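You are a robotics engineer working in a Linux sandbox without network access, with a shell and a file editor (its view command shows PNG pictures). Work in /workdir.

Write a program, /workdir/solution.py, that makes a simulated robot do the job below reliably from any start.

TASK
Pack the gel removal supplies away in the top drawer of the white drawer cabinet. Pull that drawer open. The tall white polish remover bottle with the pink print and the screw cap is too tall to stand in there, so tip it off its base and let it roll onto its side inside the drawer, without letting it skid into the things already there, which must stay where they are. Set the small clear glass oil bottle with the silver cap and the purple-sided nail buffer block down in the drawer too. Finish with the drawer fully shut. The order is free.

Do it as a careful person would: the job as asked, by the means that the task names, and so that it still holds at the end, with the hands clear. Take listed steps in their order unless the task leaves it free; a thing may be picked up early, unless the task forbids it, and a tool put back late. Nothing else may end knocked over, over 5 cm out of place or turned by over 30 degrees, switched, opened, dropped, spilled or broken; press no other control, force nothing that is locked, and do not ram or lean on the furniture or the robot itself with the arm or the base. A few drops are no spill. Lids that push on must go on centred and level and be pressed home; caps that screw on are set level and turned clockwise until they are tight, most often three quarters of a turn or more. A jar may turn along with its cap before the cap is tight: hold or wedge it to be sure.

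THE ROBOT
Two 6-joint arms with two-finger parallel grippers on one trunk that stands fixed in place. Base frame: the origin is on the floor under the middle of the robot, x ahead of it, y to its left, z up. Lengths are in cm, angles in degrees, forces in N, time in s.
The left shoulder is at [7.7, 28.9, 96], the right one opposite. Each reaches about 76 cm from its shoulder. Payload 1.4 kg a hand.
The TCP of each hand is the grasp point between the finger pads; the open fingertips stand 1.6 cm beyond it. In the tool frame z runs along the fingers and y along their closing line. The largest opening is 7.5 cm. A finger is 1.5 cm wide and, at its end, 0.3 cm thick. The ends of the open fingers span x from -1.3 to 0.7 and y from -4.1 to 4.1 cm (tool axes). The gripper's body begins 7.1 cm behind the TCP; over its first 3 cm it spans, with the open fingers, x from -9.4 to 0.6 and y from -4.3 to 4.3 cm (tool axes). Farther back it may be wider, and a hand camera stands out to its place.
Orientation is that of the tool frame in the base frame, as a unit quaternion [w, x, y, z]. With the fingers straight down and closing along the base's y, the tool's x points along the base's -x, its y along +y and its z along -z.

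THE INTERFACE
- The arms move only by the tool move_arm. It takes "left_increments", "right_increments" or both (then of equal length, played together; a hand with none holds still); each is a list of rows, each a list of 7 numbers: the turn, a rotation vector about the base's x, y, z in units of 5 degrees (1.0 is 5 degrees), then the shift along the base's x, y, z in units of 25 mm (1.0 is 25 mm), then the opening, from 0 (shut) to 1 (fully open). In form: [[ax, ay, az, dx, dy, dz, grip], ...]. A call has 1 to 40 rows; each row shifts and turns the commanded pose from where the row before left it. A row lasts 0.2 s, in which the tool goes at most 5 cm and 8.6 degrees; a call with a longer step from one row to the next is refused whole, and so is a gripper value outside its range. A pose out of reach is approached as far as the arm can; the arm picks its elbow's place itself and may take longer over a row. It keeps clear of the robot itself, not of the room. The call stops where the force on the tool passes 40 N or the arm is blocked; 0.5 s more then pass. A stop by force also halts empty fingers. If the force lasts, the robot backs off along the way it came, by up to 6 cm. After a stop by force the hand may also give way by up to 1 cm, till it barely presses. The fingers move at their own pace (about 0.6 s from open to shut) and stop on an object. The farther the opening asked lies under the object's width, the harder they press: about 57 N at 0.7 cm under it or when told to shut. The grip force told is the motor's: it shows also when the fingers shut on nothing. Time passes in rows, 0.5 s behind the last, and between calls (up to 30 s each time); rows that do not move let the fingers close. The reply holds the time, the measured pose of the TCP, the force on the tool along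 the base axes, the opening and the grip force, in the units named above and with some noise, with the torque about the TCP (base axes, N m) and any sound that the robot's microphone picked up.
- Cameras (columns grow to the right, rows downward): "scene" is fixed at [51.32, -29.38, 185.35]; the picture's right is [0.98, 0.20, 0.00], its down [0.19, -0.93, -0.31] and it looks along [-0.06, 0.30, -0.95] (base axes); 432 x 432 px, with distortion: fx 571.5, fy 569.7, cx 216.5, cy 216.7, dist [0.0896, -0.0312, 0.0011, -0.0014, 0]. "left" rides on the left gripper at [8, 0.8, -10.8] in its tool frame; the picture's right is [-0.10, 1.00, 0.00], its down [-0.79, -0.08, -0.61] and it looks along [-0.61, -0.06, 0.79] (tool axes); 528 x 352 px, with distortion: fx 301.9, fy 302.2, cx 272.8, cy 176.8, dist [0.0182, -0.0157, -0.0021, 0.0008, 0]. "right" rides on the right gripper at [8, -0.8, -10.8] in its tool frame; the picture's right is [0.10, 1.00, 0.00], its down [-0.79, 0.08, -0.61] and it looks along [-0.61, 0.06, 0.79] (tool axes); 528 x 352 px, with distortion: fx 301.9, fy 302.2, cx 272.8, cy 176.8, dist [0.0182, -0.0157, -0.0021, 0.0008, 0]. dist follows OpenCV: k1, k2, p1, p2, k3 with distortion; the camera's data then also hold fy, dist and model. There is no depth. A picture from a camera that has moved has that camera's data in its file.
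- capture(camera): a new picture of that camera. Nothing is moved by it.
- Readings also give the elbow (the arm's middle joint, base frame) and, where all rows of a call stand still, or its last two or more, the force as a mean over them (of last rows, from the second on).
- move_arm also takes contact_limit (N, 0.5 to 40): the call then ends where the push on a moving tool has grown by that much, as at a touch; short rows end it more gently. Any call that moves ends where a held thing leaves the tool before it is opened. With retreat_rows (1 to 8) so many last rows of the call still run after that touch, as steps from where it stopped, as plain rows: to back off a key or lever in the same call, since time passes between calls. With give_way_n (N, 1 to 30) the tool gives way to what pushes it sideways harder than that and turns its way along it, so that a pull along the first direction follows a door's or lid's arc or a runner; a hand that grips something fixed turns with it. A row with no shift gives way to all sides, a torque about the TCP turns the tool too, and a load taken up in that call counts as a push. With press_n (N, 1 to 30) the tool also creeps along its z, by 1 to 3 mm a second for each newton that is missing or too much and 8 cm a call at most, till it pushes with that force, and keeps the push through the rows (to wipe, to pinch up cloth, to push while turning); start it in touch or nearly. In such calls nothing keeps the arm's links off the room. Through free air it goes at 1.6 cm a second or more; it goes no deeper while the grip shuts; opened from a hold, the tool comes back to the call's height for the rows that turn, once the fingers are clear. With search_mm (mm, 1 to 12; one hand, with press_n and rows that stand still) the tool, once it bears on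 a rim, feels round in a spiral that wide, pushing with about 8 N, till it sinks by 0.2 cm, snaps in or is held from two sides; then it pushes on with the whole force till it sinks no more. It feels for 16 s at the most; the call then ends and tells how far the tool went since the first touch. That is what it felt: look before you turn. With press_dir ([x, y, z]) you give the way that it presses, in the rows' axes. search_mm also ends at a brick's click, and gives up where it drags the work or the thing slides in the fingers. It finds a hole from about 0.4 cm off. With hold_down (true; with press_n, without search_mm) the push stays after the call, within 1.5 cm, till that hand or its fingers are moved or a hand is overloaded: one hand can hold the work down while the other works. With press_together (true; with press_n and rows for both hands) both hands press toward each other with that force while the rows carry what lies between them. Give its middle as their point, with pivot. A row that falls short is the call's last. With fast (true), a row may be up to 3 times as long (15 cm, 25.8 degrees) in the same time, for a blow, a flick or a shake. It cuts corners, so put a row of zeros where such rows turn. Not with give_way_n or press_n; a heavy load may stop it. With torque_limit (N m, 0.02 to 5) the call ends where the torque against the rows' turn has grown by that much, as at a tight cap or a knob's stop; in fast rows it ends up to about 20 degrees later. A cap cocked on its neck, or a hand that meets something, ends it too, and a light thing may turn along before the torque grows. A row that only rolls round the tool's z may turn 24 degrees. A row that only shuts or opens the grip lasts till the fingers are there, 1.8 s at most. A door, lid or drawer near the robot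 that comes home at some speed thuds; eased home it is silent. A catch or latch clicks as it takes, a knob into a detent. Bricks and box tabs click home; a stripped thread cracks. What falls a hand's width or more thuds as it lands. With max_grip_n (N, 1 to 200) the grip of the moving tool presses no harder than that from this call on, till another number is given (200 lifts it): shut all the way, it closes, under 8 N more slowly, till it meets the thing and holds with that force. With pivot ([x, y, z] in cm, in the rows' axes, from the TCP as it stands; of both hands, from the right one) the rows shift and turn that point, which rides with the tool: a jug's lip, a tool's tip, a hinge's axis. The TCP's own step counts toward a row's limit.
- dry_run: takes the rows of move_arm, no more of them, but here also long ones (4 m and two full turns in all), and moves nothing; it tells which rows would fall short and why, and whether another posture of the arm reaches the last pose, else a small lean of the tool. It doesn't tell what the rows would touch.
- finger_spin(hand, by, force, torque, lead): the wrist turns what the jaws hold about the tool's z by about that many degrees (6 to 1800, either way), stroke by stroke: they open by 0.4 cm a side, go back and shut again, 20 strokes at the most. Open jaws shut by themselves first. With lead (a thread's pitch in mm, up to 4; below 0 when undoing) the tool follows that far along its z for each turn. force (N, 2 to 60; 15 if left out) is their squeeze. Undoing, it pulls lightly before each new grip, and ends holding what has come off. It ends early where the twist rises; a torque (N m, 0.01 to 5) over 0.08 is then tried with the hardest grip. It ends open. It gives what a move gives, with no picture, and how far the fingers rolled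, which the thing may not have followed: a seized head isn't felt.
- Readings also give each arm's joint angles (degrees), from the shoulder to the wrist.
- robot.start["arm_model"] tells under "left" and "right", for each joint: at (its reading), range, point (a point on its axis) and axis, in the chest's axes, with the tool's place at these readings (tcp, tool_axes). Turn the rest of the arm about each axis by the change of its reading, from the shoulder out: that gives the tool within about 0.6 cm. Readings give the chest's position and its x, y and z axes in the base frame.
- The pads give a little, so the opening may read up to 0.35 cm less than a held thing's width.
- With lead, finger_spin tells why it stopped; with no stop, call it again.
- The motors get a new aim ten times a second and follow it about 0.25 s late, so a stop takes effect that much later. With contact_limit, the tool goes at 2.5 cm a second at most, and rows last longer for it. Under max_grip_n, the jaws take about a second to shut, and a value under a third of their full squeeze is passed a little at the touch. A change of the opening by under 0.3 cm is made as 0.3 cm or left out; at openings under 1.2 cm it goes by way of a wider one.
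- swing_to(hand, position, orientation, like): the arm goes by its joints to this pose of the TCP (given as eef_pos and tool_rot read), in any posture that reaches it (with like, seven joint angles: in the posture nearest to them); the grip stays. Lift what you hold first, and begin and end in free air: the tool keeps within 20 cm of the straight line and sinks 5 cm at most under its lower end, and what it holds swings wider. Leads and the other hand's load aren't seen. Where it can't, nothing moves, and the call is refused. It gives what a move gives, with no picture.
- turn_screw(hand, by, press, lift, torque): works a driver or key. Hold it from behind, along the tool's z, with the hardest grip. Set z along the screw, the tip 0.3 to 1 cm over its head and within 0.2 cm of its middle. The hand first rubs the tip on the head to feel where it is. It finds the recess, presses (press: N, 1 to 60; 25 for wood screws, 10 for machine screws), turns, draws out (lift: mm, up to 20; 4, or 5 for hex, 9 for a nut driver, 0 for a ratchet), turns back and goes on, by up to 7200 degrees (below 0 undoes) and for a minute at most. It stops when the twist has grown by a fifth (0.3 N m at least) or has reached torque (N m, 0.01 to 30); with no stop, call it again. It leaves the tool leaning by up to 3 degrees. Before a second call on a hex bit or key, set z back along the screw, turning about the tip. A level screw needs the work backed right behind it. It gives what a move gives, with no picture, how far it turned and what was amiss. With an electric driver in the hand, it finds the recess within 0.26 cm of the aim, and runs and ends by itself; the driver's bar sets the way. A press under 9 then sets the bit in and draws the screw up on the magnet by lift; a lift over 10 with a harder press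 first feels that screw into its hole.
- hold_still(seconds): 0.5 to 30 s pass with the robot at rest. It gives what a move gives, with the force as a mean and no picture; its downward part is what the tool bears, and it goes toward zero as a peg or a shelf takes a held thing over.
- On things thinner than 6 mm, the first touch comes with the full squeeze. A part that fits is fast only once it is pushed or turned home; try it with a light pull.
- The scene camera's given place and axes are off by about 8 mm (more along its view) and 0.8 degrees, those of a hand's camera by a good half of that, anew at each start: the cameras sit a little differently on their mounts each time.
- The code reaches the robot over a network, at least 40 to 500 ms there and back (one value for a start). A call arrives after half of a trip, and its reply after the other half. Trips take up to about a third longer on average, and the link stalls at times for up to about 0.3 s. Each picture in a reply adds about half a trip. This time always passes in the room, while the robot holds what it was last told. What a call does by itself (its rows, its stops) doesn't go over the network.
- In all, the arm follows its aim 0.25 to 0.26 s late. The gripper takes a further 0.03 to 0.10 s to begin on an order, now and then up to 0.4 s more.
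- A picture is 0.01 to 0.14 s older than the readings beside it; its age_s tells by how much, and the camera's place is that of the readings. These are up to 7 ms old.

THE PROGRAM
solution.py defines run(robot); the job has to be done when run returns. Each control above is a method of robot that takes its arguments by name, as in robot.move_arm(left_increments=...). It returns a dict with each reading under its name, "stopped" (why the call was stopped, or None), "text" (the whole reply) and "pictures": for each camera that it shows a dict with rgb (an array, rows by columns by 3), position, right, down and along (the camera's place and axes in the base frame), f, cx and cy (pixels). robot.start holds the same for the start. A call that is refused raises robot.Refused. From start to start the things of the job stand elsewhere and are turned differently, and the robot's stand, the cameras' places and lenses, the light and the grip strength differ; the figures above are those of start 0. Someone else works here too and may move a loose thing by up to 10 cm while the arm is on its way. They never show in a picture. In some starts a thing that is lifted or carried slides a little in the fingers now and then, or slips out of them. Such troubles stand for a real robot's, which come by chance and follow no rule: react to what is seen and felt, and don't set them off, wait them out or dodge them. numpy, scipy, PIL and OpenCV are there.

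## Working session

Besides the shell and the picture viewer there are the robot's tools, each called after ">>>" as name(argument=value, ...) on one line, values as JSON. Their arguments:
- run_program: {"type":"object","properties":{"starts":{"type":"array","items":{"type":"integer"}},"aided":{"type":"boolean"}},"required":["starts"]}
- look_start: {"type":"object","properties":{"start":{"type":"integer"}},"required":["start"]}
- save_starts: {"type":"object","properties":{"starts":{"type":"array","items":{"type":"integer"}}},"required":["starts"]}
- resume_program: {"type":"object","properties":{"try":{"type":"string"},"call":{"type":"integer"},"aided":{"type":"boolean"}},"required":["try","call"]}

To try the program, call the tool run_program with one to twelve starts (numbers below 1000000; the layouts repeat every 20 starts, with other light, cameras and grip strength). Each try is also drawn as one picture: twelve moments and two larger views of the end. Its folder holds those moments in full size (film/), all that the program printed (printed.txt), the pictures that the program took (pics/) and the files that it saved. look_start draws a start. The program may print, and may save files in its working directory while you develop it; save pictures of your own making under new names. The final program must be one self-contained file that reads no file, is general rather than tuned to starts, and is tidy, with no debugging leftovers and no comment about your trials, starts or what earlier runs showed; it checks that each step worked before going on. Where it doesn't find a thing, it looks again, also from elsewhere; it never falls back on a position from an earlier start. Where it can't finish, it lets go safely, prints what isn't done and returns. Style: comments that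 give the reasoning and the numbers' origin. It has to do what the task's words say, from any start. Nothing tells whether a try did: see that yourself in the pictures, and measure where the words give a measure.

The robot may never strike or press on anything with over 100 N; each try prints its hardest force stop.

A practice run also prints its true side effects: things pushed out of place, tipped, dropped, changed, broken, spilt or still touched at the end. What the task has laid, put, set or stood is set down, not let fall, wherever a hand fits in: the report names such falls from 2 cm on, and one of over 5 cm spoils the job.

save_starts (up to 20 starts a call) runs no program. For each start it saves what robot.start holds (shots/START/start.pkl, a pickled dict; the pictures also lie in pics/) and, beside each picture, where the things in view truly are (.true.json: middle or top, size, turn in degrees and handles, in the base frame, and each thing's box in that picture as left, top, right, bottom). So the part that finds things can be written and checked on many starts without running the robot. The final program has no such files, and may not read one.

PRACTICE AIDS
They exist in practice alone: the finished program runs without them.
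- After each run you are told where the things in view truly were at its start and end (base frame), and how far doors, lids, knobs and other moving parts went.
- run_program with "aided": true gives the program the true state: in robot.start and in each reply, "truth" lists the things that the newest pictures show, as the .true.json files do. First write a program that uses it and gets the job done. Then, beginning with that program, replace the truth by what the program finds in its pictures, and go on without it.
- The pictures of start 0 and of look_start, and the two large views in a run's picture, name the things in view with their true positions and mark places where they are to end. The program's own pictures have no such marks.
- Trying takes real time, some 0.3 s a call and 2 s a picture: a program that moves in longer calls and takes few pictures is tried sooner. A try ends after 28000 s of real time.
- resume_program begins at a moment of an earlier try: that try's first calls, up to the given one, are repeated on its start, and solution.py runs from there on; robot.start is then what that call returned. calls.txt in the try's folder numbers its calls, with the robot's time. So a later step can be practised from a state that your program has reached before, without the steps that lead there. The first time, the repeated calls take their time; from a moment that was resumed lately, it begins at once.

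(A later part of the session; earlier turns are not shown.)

```bash
cd /workdir && cat src/40_body.py
```

```text
# --------------------------------------------------------------------------
# Moving.
# --------------------------------------------------------------------------

FULL_GAP = 7.5
ROW_SHIFT, ROW_TURN = 2.5, 5.0      # the units of move_arm's rows
MAX_ROWS = 40
# Friction leaves each joint this far behind its command; measured by swinging the joints to and fro.
DEAD_BAND = np.array([0.2, 0.65, 0.35, 0.3, 0.3, 0.3])
# Joints at which an arm is raised out of the other's way and clear of the furniture.
PARK = {"left": np.array([25.0, -5.0, 110.0, 50.0, 0.0, 0.0]),
        "right": np.array([-25.0, -5.0, 110.0, 50.0, 0.0, 0.0])}


class Trouble(Exception):
    """A step didn't come out as it should."""


def paced(p, R, speed):
    """A path's poses at the ends of rows of 0.2 s; a turn of 2 degrees counts like a shift of 1 cm."""
    turns = to_rotvec(R[1:] @ np.swapaxes(R[:-1], 1, 2))
    length = np.maximum(np.linalg.norm(np.diff(p, axis=0), axis=1), np.linalg.norm(turns, axis=1) / 2) + 1e-6
    gone = np.r_[0, np.cumsum(length)]
    count = int(np.ceil(gone[-1] / (0.2 * speed))) + 2
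    pace = np.minimum(np.minimum(np.arange(1, count + 1), np.arange(count, 0, -1)), 3.0)
    marks = np.r_[0, np.cumsum(pace)] / pace.sum() * gone[-1]
    leg = np.clip(np.searchsorted(gone, marks) - 1, 0, len(length) - 1)
    part = ((marks - gone[leg]) / length[leg])[:, None]
    return p[leg] + part * (p[leg + 1] - p[leg]), from_rotvec(part * turns[leg]) @ R[leg]


class Hand:
    """One arm: where it is, what it would hit, and moves along planned paths.

    The joints are soft, so the tool rests a little off its command (aim).  Each
    joint is led by its dead band, and what is left over in free air (slack) is
    learnt and aimed off.  The softness also makes touching safe: the tool presses
    with about 4 N for each cm that its aim lies beyond what it touches.
    """

    def __init__(self, robot, name, readings):
        self.robot = robot
        self.name = name
        self.readings = readings        # the latest reply, shared between the hands
        self.arm = Arm(robot.start, name)
        self.aim = self.read_pose()
        self.slack = np.zeros(6)        # aim less reading in free air: shift and rotation vector
        self.skew = np.zeros(3)         # true less read orientation, about the wrist's axes
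        self.opening = FULL_GAP
        self.load = None                # what is held: name, its centre and axes in the tool's frame
        self.width = 0.0                # the fingers' gap on it
        self.unloaded = self.slack      # the slack to go back to on letting go
        self.shunned = []               # joint positions at which something went wrong
        self.heard = ""
        self.other = None
        self.room = UnknownRoom()
        self.rng = np.random.default_rng(0)
        # The camera in the tool's frame, with the open fingers in its picture.
        p, R = self.aim
        self.camera = View(robot.start["pictures"][name]).moved(R.T, p, -p)
        mount, score = find_mount(self.camera, self.read("finger_gap"))
        self.mount = mount * (score > 0.15)     # a poorer fit is worse than the camera's given place
        self.camera.eye += self.mount
        for body in finger_bodies(FULL_GAP):
            self.camera.hide(body, 12)

    # ---- state

    def read(self, key):
        return self.readings[f"{self.name}_{key}"]

    def read_pose(self):
        w, x, y, z = self.read("tool_rot")
        return np.array(self.read("eef_pos"), float), Rotation.from_quat([x, y, z, w]).as_matrix()

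    def joints(self):
        return self.arm.inverse(*self.pose())[0]

    def wrist_axes(self, p, R):
        """The tool's axes without the last joint's roll; the wrist's play turns about these."""
        return R @ turn(2, -self.arm.inverse(p, R)[0][..., 5])

    def skewed(self, p, R, sign):
        """The true pose that goes with a read one (sign 1), or the read pose for a true one (sign -1)."""
        wrist = self.wrist_axes(p, R)
        return p, wrist @ from_rotvec(sign * self.skew) @ np.swapaxes(wrist, -1, -2) @ R

    def pose(self):
        """Where the tool truly is, as far as known."""
        return self.skewed(*self.read_pose(), 1)

    def held(self):
        """The thing in the fingers, where it is now."""
        name, centre, axes = self.load
        p, R = self.pose()
        return Thing(name, p + R @ centre, R @ axes)

    def look(self):
        """A picture from the hand's camera, placed as truly as is known, with the own fingers marked."""
        p, R = self.read_pose()
        view = View(self.robot.capture(camera=self.name)["pictures"][self.name])
        view.eye += R @ self.mount
        for body in finger_bodies(self.read("finger_gap")):
            view.hide(p + body @ R.T, 3)
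        return view.moved(self.pose()[1] @ R.T, p)

    # ---- planning

    def clearance(self, q, gap, without=(), graze=False, now=False):
        """Least distance of the arm from everything else, for a stack of joint positions.

        With graze the fingers may come down close to the desk or the drawer's floor.  Plans
        count on an empty hand and the other arm parked; with now, both are taken as they are.
        """
        centres, radii, tips = self.arm.balls(q, gap)
        if now and self.load:
            p, R, _ = self.arm.forward(q)
            local, more = Thing(*self.load).balls()
            centres = np.concatenate([centres, p[..., None, :] + local @ np.swapaxes(R, -1, -2)], -2)
            radii = np.r_[radii, more]
        leeway = np.where(np.arange(len(radii)) < tips, 3.0, 0.5) if graze else 0.0
        near = np.min([b.distance(centres) for b in self.room.supports()], 0) + leeway
        for box in self.room.obstacles(without):
            near = np.minimum(near, box.distance(centres))
        theirs, their_radii, _ = self.other.arm.balls(self.other.joints() if now else PARK[self.other.name], FULL_GAP)
        for c, r in zip(theirs[their_radii > 1.5][::2], their_radii[their_radii > 1.5][::2]):
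            near = np.minimum(near, np.linalg.norm(centres - c, axis=-1) - r - 4.0)
        return (near - radii).min(-1)

    def margin(self, p, R):
        """How many degrees the joints have to spare when the tool is truly at these poses."""
        return np.minimum(self.arm.inverse(p, R)[1], self.arm.inverse(*self.skewed(p, R, -1))[1])

    def quality(self, p, R, gap, **kind):
        """How well poses can be taken, in cm of clearance; 3 degrees short of a joint's limit count as 1 cm."""
        if not len(p):
            return np.zeros(0)
        q, value = self.arm.inverse(p, R)[0], self.margin(p, R) / 3.0
        for bad in self.shunned:
            value[np.abs(q - bad).max(-1) < 8.0] = 0.0
        reached = value > 0
        if reached.any():
            value[reached] = np.minimum(value[reached], self.clearance(q[reached], gap, **kind))
        return value

    def shun(self, p, R):
        """Keep later plans away from this pose."""
        self.shunned.append(self.arm.inverse(p, R)[0])

    def route(self, goal):
        """A path through the joints' space, by two points on the way, that keeps well clear of everything."""
        start, rng = self.joints(), self.rng
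        share = np.linspace(0, 1, 9)[1:, None]
        ends = self.clearance(np.array([start, goal]), self.opening, now=True)
        for count, spread in ((1, 0.0), (150, 12.0), (600, 35.0)):
            at = np.sort(rng.uniform(0, 1, (count, 2, 1)), 1)
            vias = start + at * (goal - start) + spread * rng.normal(size=(count, 2, 6)) * [0.7, 1, 1, 1, 0.5, 0.5]
            vias[..., 1] -= spread * rng.uniform(0, 2, (count, 1))       # a shoulder that leans back lifts the hand
            vias = np.clip(vias, JOINT_LOW + 3, JOINT_HIGH - 3)
            stops = [np.broadcast_to(start, (count, 6)), vias[:, 0], vias[:, 1], np.broadcast_to(goal, (count, 6))]
            q = np.concatenate([a[:, None] + share * (b - a)[:, None] for a, b in zip(stops, stops[1:])], 1)
            free = self.clearance(q, self.opening, now=True)
            steps = np.abs(np.diff(q, axis=1, prepend=stops[0][:, None])) @ [1, 1, 0.8, 0.4, 0.3, 0.2]
            cost = (steps * (1 + np.maximum(4.0 - free, 0) ** 2)).sum(1)
            passable = free.min(1) > min(1.5, ends.min() - 0.3)
            if passable.any() and (spread or free.min() > min(4.0, ends.min() - 0.1)):
                best = np.where(passable, cost, np.inf).argmin()
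                return np.concatenate([np.linspace(a[best], b[best], 20) for a, b in zip(stops, stops[1:])])
        raise Trouble(f"the {self.name} arm finds no free way")

    # ---- moving

    def send(self, rows, **options):
        """Play rows of (turn, shift); returns why they were stopped, or None."""
        grip = float(np.clip(self.opening / FULL_GAP, 0, 1))
        # A row may go 5 cm and 8.6 degrees at most.
        parts = (np.linalg.norm(rows.reshape(-1, 2, 3), axis=2) // (8.5, 4.9)).max(1).astype(int) + 1
        rows = np.repeat(rows / parts[:, None], parts, 0)
        for first in range(0, len(rows), MAX_ROWS):
            part = rows[first:first + MAX_ROWS]
            scaled = [[*map(float, r[:3] / ROW_TURN), *map(float, r[3:] / ROW_SHIFT), grip] for r in part]
            try:
                reply = self.robot.move_arm(**{f"{self.name}_increments": scaled}, **options)
            except self.robot.Refused as refusal:
                return str(refusal)
            self.readings.update(reply)
            self.heard += str(reply.get("heard", ""))
            short = "out of reach" in reply["text"]
            if reply["stopped"] or short:
                # Either way the robot drops the rest of the command and holds where it is.
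                self.aim = self.read_pose()
                return reply["stopped"] or "out of reach"
            p, R = self.aim
            for r in part:
                p, R = p + r[3:], from_rotvec(r[:3]) @ R
            self.aim = p, R
        return None

    def follow(self, p, R, speed, strain=0.0):
        """Take the tool through true poses at a speed in cm/s, easing in and out.

        strain is a shift of the aim that is there from the first row on, to keep up a push.
        """
        p, R = self.skewed(np.reshape(p, (-1, 3)), np.reshape(R, (-1, 3, 3)), -1)
        p, R = (np.concatenate([[now], ahead]) for now, ahead in zip(self.read_pose(), (p, R)))
        q = self.arm.inverse(*paced(p, R, speed))[0]
        lead = np.zeros_like(q)
        for i, step in enumerate(np.diff(q, axis=0)):
            lead[i + 1] = np.clip(lead[i] + 4.0 * step, -DEAD_BAND, DEAD_BAND)
        p, R, _ = self.arm.forward(q + lead)
        p, R = p + self.slack[:3] + strain, from_rotvec(self.slack[3:]) @ R

        # The old aim may lie some way off; it is blended into the path in steps of about 0.7 cm.
        shift, twist = self.aim[0] - p[0], to_rotvec(self.aim[1] @ R[0].T)
        count = int(max(np.linalg.norm(shift), np.linalg.norm(twist) / 2) / 0.7) + 1
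        index = np.maximum(np.arange(1 - count, len(p)), 0)
        left = np.clip(1 - np.arange(len(index)) / count, 0, 1)[:, None]
        p, R = p[index] + left * shift, from_rotvec(left * twist) @ R[index]
        return self.send(np.c_[to_rotvec(R[1:] @ np.swapaxes(R[:-1], 1, 2)), np.diff(p, axis=0)])

    def glide(self, p, R, speed):
        """Follow poses through free air, and learn the slack from where the tool comes to rest."""
        stopped = self.follow(p, R, speed)
        p, R = np.reshape(p, (-1, 3))[-1], np.reshape(R, (-1, 3, 3))[-1]
        if stopped:
            self.shun(p, R)
            raise Trouble(f"the {self.name} arm was stopped: {stopped}")
        there, axes = self.pose()
        miss = np.r_[p - there, to_rotvec(R @ axes.T)]
        limit = np.repeat([2.0, 4.0], 3)
        self.slack = np.clip(self.slack + 0.7 * miss, -limit, limit)
        return np.linalg.norm(miss[:3])

    def move(self, p, R=None, speed=8.0, within=np.inf):
        """Straight through free air, and again till the tool is within so many cm."""
        R = self.pose()[1] if R is None else R
        for attempt in range(3):
            if self.glide(p, R, speed) < within:
                break

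    def travel(self, p, R):
        """To a pose by a free way.  Only one arm works at a time."""
        self.other.park()
        self.travel_joints(self.arm.inverse(p, R)[0])

    def travel_joints(self, goal):
        p, R, _ = self.arm.forward(self.route(goal))
        self.glide(p[1:], R[1:], 13.0 if self.load else 18.0)

    def park(self):
        if np.abs(PARK[self.name] - self.joints()).max() > 10:
            self.travel_joints(PARK[self.name])

    def fingers(self, opening, force=None):
        """Open or shut the fingers, and wait for them."""
        self.opening = opening
        self.send(np.zeros((3, 6)), **({"max_grip_n": force} if force else {}))
        return self.read("finger_gap")

    def relax(self):
        """Take the strain off: aim at where the tool is, so that it doesn't jump when it comes free."""
        self.follow(*self.pose(), 8.0)

    def touch_down(self, p, R):
        """Lower the tool to a pose and on, till it stays behind its aim: it then bears on something with 2 to 4 N."""
        for depth in np.arange(0.3, 4.5, 0.5):
            stopped = self.follow(p - depth * UP, R, 2.5)
            if self.pose()[0][2] - (p[2] - depth) > 0.45:
                return
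            if stopped:
                break
        self.shun(p, R)
        raise Trouble(f"the {self.name} hand feels no ground under it")

    def creep(self, way, done):
        """Work against a catch in short steps till done() says so.  Returns whether it came to that.

        A catch gives way slowly, so the steps shrink to nothing short of the robot's limit of 40 N.
        """
        waits = 0
        for _ in range(60):
            step = np.interp(np.linalg.norm(self.read("contact_force")), (10, 18, 28, 34), (0.8, 0.5, 0.2, 0.0))
            waits += step < 0.05
            if waits > 5 or self.send(np.r_[0, 0, 0, step * way][None]):
                break
            if done():
                return True
        return False

    def withdraw(self, distance=9.0):
        """Straight up or back along the fingers, whichever is freer."""
        p, R = self.pose()
        ways = unit([UP, UP - R[:, 2], -R[:, 2]])
        stops = p + np.array([0.3, 0.6, 1.0])[:, None, None] * distance * ways
        free = self.clearance(self.arm.inverse(stops, R)[0], self.opening, graze=True, now=True)
        free = np.minimum(np.minimum(free, self.margin(stops, R) / 3), 2.0)
        self.follow(stops[-1, free.sum(0).argmax()], R, 7.0)
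```

```bash
cd /workdir && cat src/60_plans.py
```

```text
# --------------------------------------------------------------------------
# Choosing grips, places and paths.  Every plan has a cost; the cheapest is
# taken, and one that can't be carried out costs infinitely much.  Costs only
# rank plans: 1 is about the worth of 1 cm of clearance or 40 degrees of tilt.
# --------------------------------------------------------------------------

FINGERTIP = 1.6         # the fingertips stand this far beyond the TCP
STAND_OFF = 9.0         # a thing is looked at from this far back along the fingers
HANDLE_GAP = 3.6        # round the 1.2 cm bar; the far finger still fits between bar and drawer front
HANDLE_CLEAR = 3.5      # drawn back by this much, the fingertips are clear of the bar
RELAY = 2.0             # the cost of setting a thing down on the way
FORK_GAP = 1.7          # well under the 2.8 cm of the remover's cap


def risk(clearance, wanted=3.0, least=0.7):
    """The cost of having little room.  The hand is placed to about 0.5 cm."""
    return np.where(clearance > least, np.maximum(wanted - clearance, 0) ** 2, np.inf)


def open_for(width, spare):
    return min(FULL_GAP, width + spare)


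class Grips:
    """Candidate poses of the tool on a thing, with the width gripped and a cost for each."""

    def __init__(self, p, tilt, towards, width, cost):
        self.R = leaning(tilt, towards)
        self.p, self.width = np.broadcast_to(p, (len(tilt), 3)), np.broadcast_to(width, len(tilt))
        # The trailing camera looks 22 degrees flatter than the fingers, and a flat view tells the range badly.
        self.cost = cost + np.maximum(tilt - 35, 0) / 8


def grips_on(thing):
    """The fingers always close along a level line, on two opposite faces or round a bottle."""
    foot = thing.centre - UP * thing.height / 2
    if thing.name == REMOVER and not thing.lying:
        # On the straight wall, just under the shoulder; the cap then stays short of the palm.
        tilt, towards = grid(range(0, 61, 5), range(-180, 180, 15))
        return Grips(foot + 8.0 * UP, tilt, towards, 4.8, (tilt / 50) ** 2)
    box = thing.box()
    if thing.name == OIL and not thing.lying:
        # On two faces of the glass, which leaves the cap alone.
        tilt, quarter = grid(range(-20, 51, 5), range(4))
        return Grips(foot + 3.0 * UP, tilt, box.yaw + 90 * quarter, 3.5, (tilt / 40) ** 2)
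    if thing.lying:
        # A lying bottle is taken across, at the height on it that an upright one is taken at.
        axis = thing.axes[:, 2]
        tilt, half = grid(range(-50, 61, 5), range(2))
        along = (8.0 if thing.name == REMOVER else 3.0) - thing.size[2] / 2
        p = thing.centre + along * axis + 0.5 * UP
        return Grips(p, tilt, bearing(axis) + 180 * half, thing.size[0], (tilt / 60) ** 2)
    tilt, quarter = grid(range(-20, 46, 5), range(4))
    width = 2 * box.half[(quarter.astype(int) + 1) % 2]
    # The fingertips go down to the desk.  A leaning finger's lowest corner is its trailing one
    # (0.7 cm from the TCP) or its leading one (1.3 cm); the pads' middle is put over the buffer's.
    t = np.radians(tilt)
    lowest = FINGERTIP * np.cos(t) + np.maximum(0.7 * np.sin(t), -1.3 * np.sin(t))
    behind = 1.0 * np.sin(t) + 0.3 * np.cos(t)
    p = foot + lowest[:, None] * UP - behind[:, None] * heading(box.yaw + 90 * quarter)
    return Grips(p, tilt, box.yaw + 90 * quarter, width, (tilt / 30) ** 2 + (width - 2.7) / 3)


def pick_costs(hand, thing, grips):
    """From the clearance at the grip, on the way in, and with the thing lifted."""
    gap = open_for(grips.width.max(), 3.5)
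    free = np.full(len(grips.R), np.inf)
    for offset in (0.0, -0.5 * STAND_OFF * grips.R[:, :, 2], -STAND_OFF * grips.R[:, :, 2], 5.0 * UP):
        live = free > 0
        there = hand.quality((grips.p + offset)[live], grips.R[live], gap, without=[thing.name], graze=True)
        free[live] = np.minimum(free[live], there)
    # The two arms may differ by 2 or 3 cm on where a thing is, so some reach is kept in hand.
    outwards = unit((thing.centre - hand.arm.foot) * (1, 1, 0))
    lacking = sum(hand.margin(grips.p + far * outwards, grips.R) <= 0 for far in (1, 2, 3))
    return risk(free) + grips.cost + 0.6 * lacking


class Places:
    """Candidate poses of a thing that is set down with its middle over some spots, and a cost for each.

    A bottle may lean towards some bearings: on its base's edge, or at 90 degrees on its side.
    """

    def __init__(self, name, spots, cost, lean=0.0, towards=range(-180, 180, 15)):
        index, way, spin = grid(np.flatnonzero(np.isfinite(cost)), towards, range(0, 360, 90) if lean else [0])
        self.name, self.cost, self.lean = name, cost[index.astype(int)], lean
        self.centre = spots[index.astype(int)] + UP * (np.abs(turn(1, lean)[2]) @ SIZE[name]) / 2
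        self.axes = turn(2, way) @ turn(1, lean) @ turn(2, spin)

    def thing(self, i):
        return Thing(self.name, self.centre[i], self.axes[i])


def footroom(room, name, feet):
    """Free space round a thing that stands at these spots."""
    radius = SIZE[name][0] / 2 if name == REMOVER else np.hypot(*SIZE[name][:2]) / 2
    return np.min([b.distance(feet + 1.0 * UP) for b in room.obstacles(without=[name])], 0) - radius


def room_to_fall(room, feet):
    """Free space round the remover as it falls from these spots towards the cabinet.

    It turns about the far edge of its base, and its cap has to pass under the cabinet's upper rail.
    """
    radius, _, height = np.array(SIZE[REMOVER]) / [2, 2, 1]
    ahead = FRONT_U - room.to_room(feet)[..., 0] - radius
    rail = np.hypot(np.maximum(ahead, 0), GAP_TOP_Z - DRAWER_Z) - np.hypot(height, radius + 1.4)
    lane = feet[..., None, :] + np.arange(-1, 16, 2.0)[:, None] * room.axes[:, 0] + 1.0 * UP
    others = room.contents + [t.box() for name, t in room.things.items() if name != REMOVER]
    return np.min([b.distance(lane).min(-1) - radius for b in others] + [rail + 0.5], 0)


def drawer_places(room, name, lean=0.0):
    """Spots on the free floor of the open drawer."""
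    u, v = grid(np.arange(INSIDE_U - room.pull + 3, FRONT_U - 3, 1.5), np.arange(-10.5, 10.6, 1.5))
    feet = room.to_base(np.c_[u, v, np.full(len(u), DRAWER_Z)])
    free = footroom(room, name, feet)
    if name != REMOVER:
        return Places(name, feet, risk(free, 3.5, 1.2) / 2)
    # The bottle is to lie along the drawer, for so it can't roll when the drawer moves,
    # and to one side, which leaves room for the other things.
    cost = risk(np.minimum(free, room_to_fall(room, feet)), 3.5, 1.2) + np.abs(np.abs(v) - 7.0) / 4
    if lean:
        ahead = np.sin(np.radians(lean)) * SIZE[name][2] / 2
        return Places(name, feet + ahead * room.axes[:, 0], cost, lean, [room.yaw])
    return Places(name, feet, cost)


def desk_places(room, name, lean=0.0):
    """Spots on the bare part of the desk, best near its corner by the cabinet, which both arms reach."""
    u, v = grid((4.5, 6.5, 9, 12, 16, 20, 24), (5, 6.5, 9, 12, 16, 20, 25, 30, 35))
    feet = room.to_base(np.c_[DESK_U + u, DESK_V + v, np.full(len(u), DESK_Z)])
    # A tall thing keeps farther from the edges than a flat one, which can't topple off.
    free = np.minimum(footroom(room, name, feet), np.minimum(u, v) - (1.0 if name == BUFFER else 2.7))
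    if lean:
        free -= (SIZE[name][2] - SIZE[name][0]) / 2
    return Places(name, feet, risk(free, 4.0, 2.0) + (u + v) / 60, lean, range(-180, 180, 30))


def put_poses(hand, places, centre, axes, width):
    """Tool poses that put a thing, held as given in the tool's frame, at the places; and their costs."""
    R = places.axes @ axes.T
    p = places.centre - R @ centre
    # A bottle that leans or lies is let go between fingers that stand to its left and right.
    free = np.where((np.abs(R[:, 2, 1]) < 0.3) | (places.lean == 0), np.inf, 0.0)
    for rise in (0.0, 4.0, 9.0):
        live = free > 0
        there = hand.quality(p[live] + rise * UP, R[live], open_for(width, 2.0), without=[places.name], graze=True)
        free[live] = np.minimum(free[live], there)
    return p, R, risk(free) + places.cost


def in_tool(thing, p, R):
    """A thing's middle and axes in the tool's frame.  The round remover's y is taken along the closing line."""
    axes = R.T @ thing.axes
    if thing.name == REMOVER:
        axes = axes @ turn(2, bearing(axes[1]) - 90)
    return R.T @ (thing.centre - p), axes


class Carry:
    """A plan to take a thing with one hand and one grip to one of some places."""

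    def __init__(self, cost=np.inf, hand=None, p=None, R=None, width=None, places=None):
        self.cost, self.hand, self.p, self.R, self.width, self.places = cost, hand, p, R, width, places


def carries(hand, thing, places, known):
    """For each place, the cheapest way of this hand to bring the thing there: costs, and which of the grips.

    What a place costs depends only on how the thing sits in the fingers; known keeps that between calls.
    """
    grips = grips_on(thing)
    picks = pick_costs(hand, thing, grips)
    costs, chosen = np.full(len(places.cost), np.inf), np.zeros(len(places.cost), int)
    for i in np.flatnonzero(np.isfinite(picks)):
        centre, axes = in_tool(thing, grips.p[i], grips.R[i])
        kind = (hand.name, *np.round(axes[:, 2], 2), grips.width[i])
        if kind not in known:
            known[kind] = put_poses(hand, places, centre, axes, grips.width[i])[2]
        better = picks[i] + known[kind] < costs
        costs[better], chosen[better] = picks[i] + known[kind][better], i
    return costs, chosen, grips


def plan_direct(hands, thing, places, known):
    """The cheapest single carry of a thing to one of the places."""
    best = Carry()
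    for hand in hands:
        costs, chosen, grips = carries(hand, thing, places, known)
        if costs.size and costs.min() < best.cost:
            i = chosen[costs.argmin()]
            best = Carry(costs.min(), hand, grips.p[i], grips.R[i], grips.width[i], places)
    return best


def plan_carry(hands, thing, goals):
    """The next carry that brings a thing to one of the goals: directly, or by way of the desk.

    On the desk it can be handed to the other arm, taken with another grip, turned round or stood up.
    """
    known = {}
    best = plan_direct(hands, thing, goals, known)
    for hand, lean in itertools.product(hands, (0, 90) if thing.lying else (0,)):
        if best.cost < RELAY + 0.5:
            break
        stops = desk_places(hand.room, thing.name, lean)
        costs, chosen, grips = carries(hand, thing, stops, {})
        ways = bearing(stops.axes[:, :, 2 if lean else 0]).round() % (360 if lean else SYMMETRY[thing.name])
        looks = np.c_[stops.centre, ways]
        for _ in range(150):
            if not costs.size or costs.min() + RELAY >= best.cost:
                break
            j = costs.argmin()
            alike = np.abs(looks - looks[j]).max(1) < 0.1
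            total = costs[j] + RELAY + plan_direct(hands, stops.thing(j), goals, known).cost
            if total < best.cost:
                i, stop = chosen[j], copy.copy(stops)
                stop.cost = np.where(alike, 0.0, stops.cost + 5.0)
                best = Carry(total, hand, grips.p[i], grips.R[i], grips.width[i], stop)
            costs[alike] = np.inf
    return best


def preceded(p, R, offset):
    """Paths with one more pose before them, from which they are begun."""
    return np.concatenate([(p[:, 0] + offset)[:, None], p], 1), np.concatenate([R[:, :1], R], 1)


def plan_pull(hand):
    """How this hand can draw the drawer out: cost, and tool poses from short of the handle to open.

    One finger goes behind the bar and one before it.  The tool leans forward to
    reach the shut drawer and rises about the bar as it comes near the robot.
    """
    room = hand.room
    pull, first, last, roll, aside = grid(range(26, 38), range(25, 60, 5), (5, 12, 20, 30), (-90, 90), (-20, 0, 20))
    out = room.pull + np.linspace(0, 1, 9) * (pull[:, None] - room.pull)
    tilt = first[:, None] + out / pull[:, None] * (last - first)[:, None]
    R = leaning(tilt, room.yaw, roll[:, None]) @ turn(1, aside[:, None])
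    p = room.to_base([0, 0, HANDLE_Z]) - out[..., None] * room.axes[:, 0]
    p, R = preceded(p, R, -8.0 * R[:, 0, :, 2])
    free = hand.quality(p, R, HANDLE_GAP, without=["drawer"], graze=True).min(1)
    # The aim runs ahead of the dragging drawer, and the hand has to come off the bar.
    for beyond in (2.0 * room.axes[:, 0], HANDLE_CLEAR * R[:, -1, :, 2]):
        free = np.minimum(free, hand.quality(p[:, -1] - beyond, R[:, -1], HANDLE_GAP, without=["drawer"]))
    # The farther out, the more free floor; 37 cm stays well short of the runners' end.
    cost = risk(free, 1.8, 0.4) + (37 - pull) / 3
    cost += np.abs(aside) / 15 + np.abs(first - 35) / 20 + np.abs(last - 20) / 30
    i = cost.argmin()
    return cost[i], p[i], R[i]


def plan_tip(hand):
    """How this hand can push the standing remover over: cost, and tool poses from over it to past its balance.

    The fingers, a little open, are a fork for the cap: it can't slide off to the side, so the bottle
    falls straight along the drawer.  It is past its balance when the cap has gone about 5 cm.
    The cap's near side rises as the bottle tips.  The fork rises faster, for its friction would
    otherwise hold that side down, and the base would slide on the smooth floor.
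    """
    room = hand.room
    cap = room.things[REMOVER].centre + (SIZE[REMOVER][2] / 2 - 1.0) * UP
    tilt, = grid(range(10, 61, 5))
    R = leaning(tilt, room.yaw)
    # The fingers' slanted edges touch, 1 cm up from their ends.
    touch = cap - 1.1 * room.axes[:, 0] - R @ [-1.9, 0.0, 0.6]
    p = touch[:, None] + np.array([(-2.5, 0, -1.3), (-1.0, 0, -1.3), (2.5, 0, 0.4), (7.0, 0, 0.4)]) @ room.axes.T
    p, R = preceded(p, np.repeat(R[:, None], 4, 1), 6.0 * UP - 2.0 * room.axes[:, 0])
    R[:, 0] = leaning(np.minimum(tilt, 22), room.yaw)       # steep enough for the camera to see the bottle's base
    cost = risk(hand.quality(p, R, FORK_GAP, without=[REMOVER]).min(1)) + np.abs(tilt - 40) / 30
    i = cost.argmin()
    return cost[i], p[i], R[i]


def plan_push(hand):
    """How this hand can push the drawer in: cost, and tool poses from over its handle to its catch.

    The shut fingers press on the front, over the handle, where nothing can hook them on leaving.
    """
    room = hand.room
    first, last, roll, aside = grid((15, 25, 35, 45), range(30, 71, 10), range(-90, 91, 30), (-6, 0, 6))
    u = FRONT_U - np.linspace(room.pull + 2.5, CATCH, 9)
    R = leaning(last[:, None] + (u - FRONT_U) / 38 * (last - first)[:, None], room.yaw, roll[:, None])
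    tips = room.to_base(np.stack(np.broadcast_arrays(u, aside[:, None], HANDLE_Z + 3.0), -1))
    p, R = preceded(tips - R @ [-0.3, 0.0, FINGERTIP], R, 4.0 * UP)
    # The front is meant to be touched, so the arm is checked as if it stayed 2 cm short of it.
    free = hand.quality(p[:, 2:] - 2.0 * room.axes[:, 0], R[:, 2:], 0.0, without=["drawer"]).min(1)
    free = np.minimum(free, hand.quality(p[:, :2], R[:, :2], 0.0).min(1))
    # To press the drawer home, the soft arm has to aim some cm beyond it.
    beyond = p[:, -1, None] + (CATCH + np.arange(4.0))[:, None] * room.axes[:, 0]
    lacking = (hand.margin(beyond, R[:, -1, None]) <= 0).sum(1)
    cost = risk(free, 2.0, 0.4) + lacking ** 2 / 2 + np.abs(aside) / 20 + np.abs(last - 40) / 30
    i = cost.argmin()
    return cost[i], p[i], R[i]


def plan_view(hand, points, along, distance):
    """A pose from which the hand's camera sees points, as nearly along a direction as it can: cost and pose."""
    target = np.mean(points, 0)
    tilt, towards, roll, reach, high = grid(range(-10, 61, 10), range(-180, 180, 15), (-60, -30, 0, 30, 60),
                                            distance * np.array([0.7, 0.85, 1.0, 1.2]), (6, 15))
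    R = leaning(tilt, towards, roll)
    # The fingers fill the picture's lower part, so the target is put some degrees over the camera's axis.
    sight = apply(R @ turn(1, high), hand.camera.axes[:, 2])
    eye = target - reach[:, None] * sight
    p = eye - R @ hand.camera.eye
    cost = np.degrees(np.arccos(np.clip(sight @ unit(along), -1, 1))) / 10 + np.abs(reach / distance - 1) * 3
    seen = hand.camera.shows(hand.camera.project((points - p[:, None]) @ R))
    cost += np.abs(roll) / 90 + 8 * (1 - seen.mean(1)) + np.where(hand.margin(p, R) > 7, 0, np.inf)
    few = np.argsort(cost)[:600]
    line = eye[few, None] + np.linspace(0, 0.8, 9)[:, None] * (target - eye[few])[:, None]
    hidden = np.min([b.distance(line).min(1) for b in hand.room.supports() + hand.room.fixtures()], 0) < 2.0
    cost = cost[few] + risk(hand.quality(p[few], R[few], FULL_GAP), 4.0, 2.3) + np.where(hidden, np.inf, 0)
    i = few[cost.argmin()]
    return cost.min(), p[i], R[i]
```

```bash
cd /workdir && cat src/10_geometry.py src/30_room.py; ls runs | tail -15
```

```text
"""Pack the gel removal supplies away in the top drawer of the white cabinet.

1. Find the cabinet in the scene picture, and correct each hand's camera on its front.
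2. Find the remover, the oil and the buffer on the desk with the hands' cameras.
3. Draw the top drawer out by its handle and map what lies in it.
4. Stand the remover on the drawer's free floor, let go, and push it over by its cap,
   so that it falls away from the contents.
5. Set the oil and the buffer down on free floor.  What one arm can't bring
   there is handed to the other by way of the desk.
6. Ease the drawer home by its handle, and park both arms.

Each step is checked by sight or by feel, and the next one is chosen from what was seen (Job.next_step).
"""

import collections
import copy
import itertools

import cv2
import numpy as np
from scipy.spatial.transform import Rotation

# --------------------------------------------------------------------------
# Geometry.  Lengths are in cm and angles in degrees throughout.
# --------------------------------------------------------------------------

UP = np.array([0.0, 0.0, 1.0])
HANDS = ("left", "right")


def unit(v):
    v = np.asarray(v, float)
    return v / np.linalg.norm(v, axis=-1, keepdims=True)


def turn(axis, angle):
    """Rotation matrices about the axis 0, 1 or 2 (x, y, z); angle may be an array."""
    a = np.radians(np.asarray(angle, float))
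    i, j = (axis + 1) % 3, (axis + 2) % 3
    R = np.zeros(a.shape + (3, 3))
    R[..., axis, axis] = 1
    R[..., i, i] = R[..., j, j] = np.cos(a)
    R[..., j, i] = np.sin(a)
    R[..., i, j] = -np.sin(a)
    return R


def from_rotvec(v):
    return Rotation.from_rotvec(np.array(v, float), degrees=True).as_matrix()


def to_rotvec(R):
    return Rotation.from_matrix(R).as_rotvec(degrees=True)


def apply(R, v):
    """R @ v over stacks of matrices and vectors."""
    return (R @ np.asarray(v, float)[..., None])[..., 0]


def heading(angle):
    a = np.radians(angle)
    return np.stack([np.cos(a), np.sin(a), np.zeros_like(a)], -1)


def bearing(v):
    return np.degrees(np.arctan2(v[..., 1], v[..., 0]))


def wrap(angle, period=360.0):
    return (angle + period / 2) % period - period / 2


def leaning(tilt, towards, roll=0.0):
    """Tool whose fingers point down, swung by tilt towards a compass bearing.

    Without roll the fingers close along a level line and the camera trails.
    """
    return turn(2, towards) @ turn(1, 180.0 - np.asarray(tilt, float)) @ turn(2, roll)


def grid(*axes):
    """All combinations of the given values, as one flat array per axis."""
    return [g.ravel() for g in np.meshgrid(*[np.asarray(a, float) for a in axes], indexing="ij")]


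# --------------------------------------------------------------------------
# The furniture, in the room's frame: the origin is on the floor under the
# middle of the shut top drawer's handle, u runs into the cabinet, v to its
# left.  The measures were taken from pictures of the furniture; where it
# stands is found anew in every run.
# --------------------------------------------------------------------------

HANDLE_Z = 60.7
FRONT_U = 4.3               # the cabinet's front, behind the handle's bar
CABINET_HALF = 18.0
CABINET_Z = 67.9
GAP_TOP_Z = 65.9            # the dark gap over the top drawer; five more drawers follow
GAP_PITCH = 10.6
GAP_HALF = 15.65            # the gaps beside the drawers
INSIDE_U = 6.0              # the inside of the shut drawer begins here
INSIDE_LENGTH = 44.0
INSIDE_HALF = 14.0
CATCH = 2.0                 # the drawer's catch holds over this much of its way
DRAWER_Z = 56.55
DRAWER_RIM_Z = 64.0
DESK_Z = 76.0
DESK_U = -28.0              # the desk's front edge
DESK_V = 22.8               # its edge beside the cabinet
WALL_V = -56.0

# The robot's plate, shoulders, pedestal and mast (base frame: x, y and z ranges), as dry_run bounds them.
TRUNK = [(-6, 16.3, -42.5, 42.5, 79.6, 90), (1, 14, 24.5, 35.5, 90, 99), (1, 14, -35.5, -24.5, 90, 99),
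         (0, 10, -6.5, 6.5, 0, 80), (-5, 1, -3, 3, 90, 150)]


class Box:
    """An upright box, turned by yaw about the vertical (base frame)."""

    def __init__(self, centre, size, yaw=0.0):
        self.centre = np.array(centre, float)
        self.half = np.array(size, float) / 2
        self.yaw = float(yaw)

    def distance(self, points):
        """Signed distance of points from the box."""
        d = np.abs((points - self.centre) @ turn(2, self.yaw)) - self.half
        return np.sqrt((np.maximum(d, 0) ** 2).sum(-1)) + np.minimum(d.max(-1), 0)

    def corners(self):
        return self.centre + (np.stack(grid(*[(-1, 1)] * 3), -1) * self.half) @ turn(2, self.yaw).T


TRUNK_BOXES = [Box(np.add(t[0::2], t[1::2]) / 2, np.subtract(t[1::2], t[0::2])) for t in TRUNK]


class UnknownRoom:
    """Till the furniture is found, the hands stay about as high as they start."""

    def supports(self):
        return [Box((0, 0, 0), (400, 400, 2 * 90))]

    def obstacles(self, without=()):
        return TRUNK_BOXES


class Room:
    """Where the furniture stands, how far the drawer is out, and what lies about."""

    def __init__(self, origin, yaw):
        self.origin = np.array([origin[0], origin[1], 0.0])
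        self.yaw = float(yaw)
        self.pull = 0.0
        self.things = {}        # the things to pack, by name
        self.missing = {}       # those that have to be looked for, with where they last were, if anywhere
        self.contents = []      # boxes round what was in the drawer already

    @property
    def axes(self):
        return turn(2, self.yaw)

    def to_base(self, points):
        return np.asarray(points, float) @ self.axes.T + self.origin

    def to_room(self, points):
        return (np.asarray(points, float) - self.origin) @ self.axes

    def box(self, *ranges):
        low, high = np.array(ranges[0::2], float), np.array(ranges[1::2], float)
        return Box(self.to_base((low + high) / 2), high - low, self.yaw)

    def supports(self):
        """What things stand on.  Fingertips have to come close to these."""
        return [self.box(DESK_U, 60, DESK_V, 160, 0, DESK_Z),
                self.box(1, 60, DESK_V + 3, 160, 0, DESK_Z + 2.5),      # towel, wipes and drill lie back there
                self.box(INSIDE_U - self.pull, 10, -INSIDE_HALF, INSIDE_HALF, 55.5, DRAWER_Z)]

    def drawer_parts(self):
        front = FRONT_U - self.pull
        return [self.box(front, INSIDE_U - self.pull, -GAP_HALF, GAP_HALF, 55.5, GAP_TOP_Z),
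                self.box(front - 4.4, front, -6.3, 6.3, HANDLE_Z - 0.6, HANDLE_Z + 0.8),
                self.box(front, 10, INSIDE_HALF, INSIDE_HALF + 0.6, 55.5, DRAWER_RIM_Z),
                self.box(front, 10, -INSIDE_HALF - 0.6, -INSIDE_HALF, 55.5, DRAWER_RIM_Z)]

    def fixtures(self):
        return [self.box(FRONT_U, 55, -CABINET_HALF, CABINET_HALF, 0, CABINET_Z),
                self.box(FRONT_U + 2.5, 55, -CABINET_HALF, CABINET_HALF, 0, CABINET_Z + 4),  # with its towels
                self.box(-0.6, FRONT_U, -6.3, 6.3, 0, HANDLE_Z - GAP_PITCH + 1),             # the lower handles
                self.box(-200, 200, WALL_V - 10, WALL_V, 0, 250), *TRUNK_BOXES]

    def obstacles(self, without=()):
        """All but the supports.  without may name things, and "drawer" for all that moves with it."""
        boxes = self.fixtures() + [t.box() for name, t in self.things.items()
                                   if name not in without and not ("drawer" in without and self.in_drawer(t.centre))]
        # What is missing may stand anywhere on the desk.
        boxes += [self.box(DESK_U, 60, DESK_V, 160, 0, DESK_Z + max(SIZE[name])) for name in self.missing]
        return boxes if "drawer" in without else boxes + self.drawer_parts() + self.contents

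    def in_drawer(self, point):
        u, v, z = self.to_room(point)
        return abs(v) < INSIDE_HALF and 0 < u + self.pull - INSIDE_U < INSIDE_LENGTH and DRAWER_Z - 2 < z < GAP_TOP_Z

    def slide(self, pull):
        """The drawer has moved, with all that is in it."""
        for body in self.contents + [t for t in self.things.values() if self.in_drawer(t.centre)]:
            body.centre += (self.pull - pull) * self.axes[:, 0]
        self.pull = pull

    def footing(self):
        """Spots where a thing may rest: on the desk, and on the open drawer's floor clear of its contents."""
        desk = grid(np.arange(DESK_U, 25, 0.8), np.arange(DESK_V, 78, 0.8), [DESK_Z])
        floor = grid(np.arange(INSIDE_U - self.pull + 1, FRONT_U + 2, 0.8), np.arange(-12.8, 13, 0.8), [DRAWER_Z])
        feet = self.to_base(np.c_[desk, floor].T)
        for box in self.contents:
            feet = feet[box.distance(feet) > 0.5]
        return feet

    def lose(self, name, near=None):
        self.things.pop(name, None)
        self.missing[name] = near

    def note(self, thing):
        """Enter a thing as found, resting on the desk or the drawer's floor."""
        ground = DESK_Z if thing.centre[2] > DESK_Z - 4 else DRAWER_Z
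        self.things[thing.name] = Thing(thing.name, [*thing.centre[:2], ground + thing.height / 2], thing.axes)
        self.missing.pop(thing.name, None)


# --------------------------------------------------------------------------
# The things to pack.  A thing's own z runs from its base to its top.
# --------------------------------------------------------------------------

REMOVER, OIL, BUFFER = "polish remover bottle", "oil bottle", "nail buffer"
SIZE = {REMOVER: (4.8, 4.8, 13.6), OIL: (3.5, 3.5, 7.2), BUFFER: (3.6, 2.7, 1.3)}
SYMMETRY = {REMOVER: 1, OIL: 90, BUFFER: 180}       # standing, it looks the same after so many degrees


class Thing:
    """One of the three things: the middle of its bounding box and its own axes (base frame)."""

    def __init__(self, name, centre, axes):
        self.name = name
        self.size = np.array(SIZE[name])
        self.centre = np.array(centre, float)
        self.axes = np.array(axes, float)

    @property
    def lying(self):
        return self.name != BUFFER and self.axes[2, 2] < 0.7

    @property
    def height(self):
        return self.size[np.abs(self.axes[2]).argmax()]

    def box(self):
        standing = np.abs(self.axes[2]).argmax()
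        a, b = [i for i in range(3) if i != standing]
        return Box(self.centre, self.size[[a, b, standing]], bearing(self.axes[:, a]))

    def balls(self):
        """Centres (base frame) and radii of balls that cover the thing."""
        radius = np.hypot(*self.size[:2]) / 2 if self.name != REMOVER else self.size[0] / 2 + 0.3
        reach = max(self.size[2] / 2 - radius / 2, 0)
        along = np.linspace(-reach, reach, 1 + int(2 * reach / radius))
        return self.centre + along[:, None] * self.axes[:, 2], np.full(len(along), radius)


041_start108
042_start108
043_start101
043_start103
043_start107
043_start109
043_start113
043_start114
043_start116
043_start117
043_start118
043_start119
043_start155
043_start97
044_start116
```

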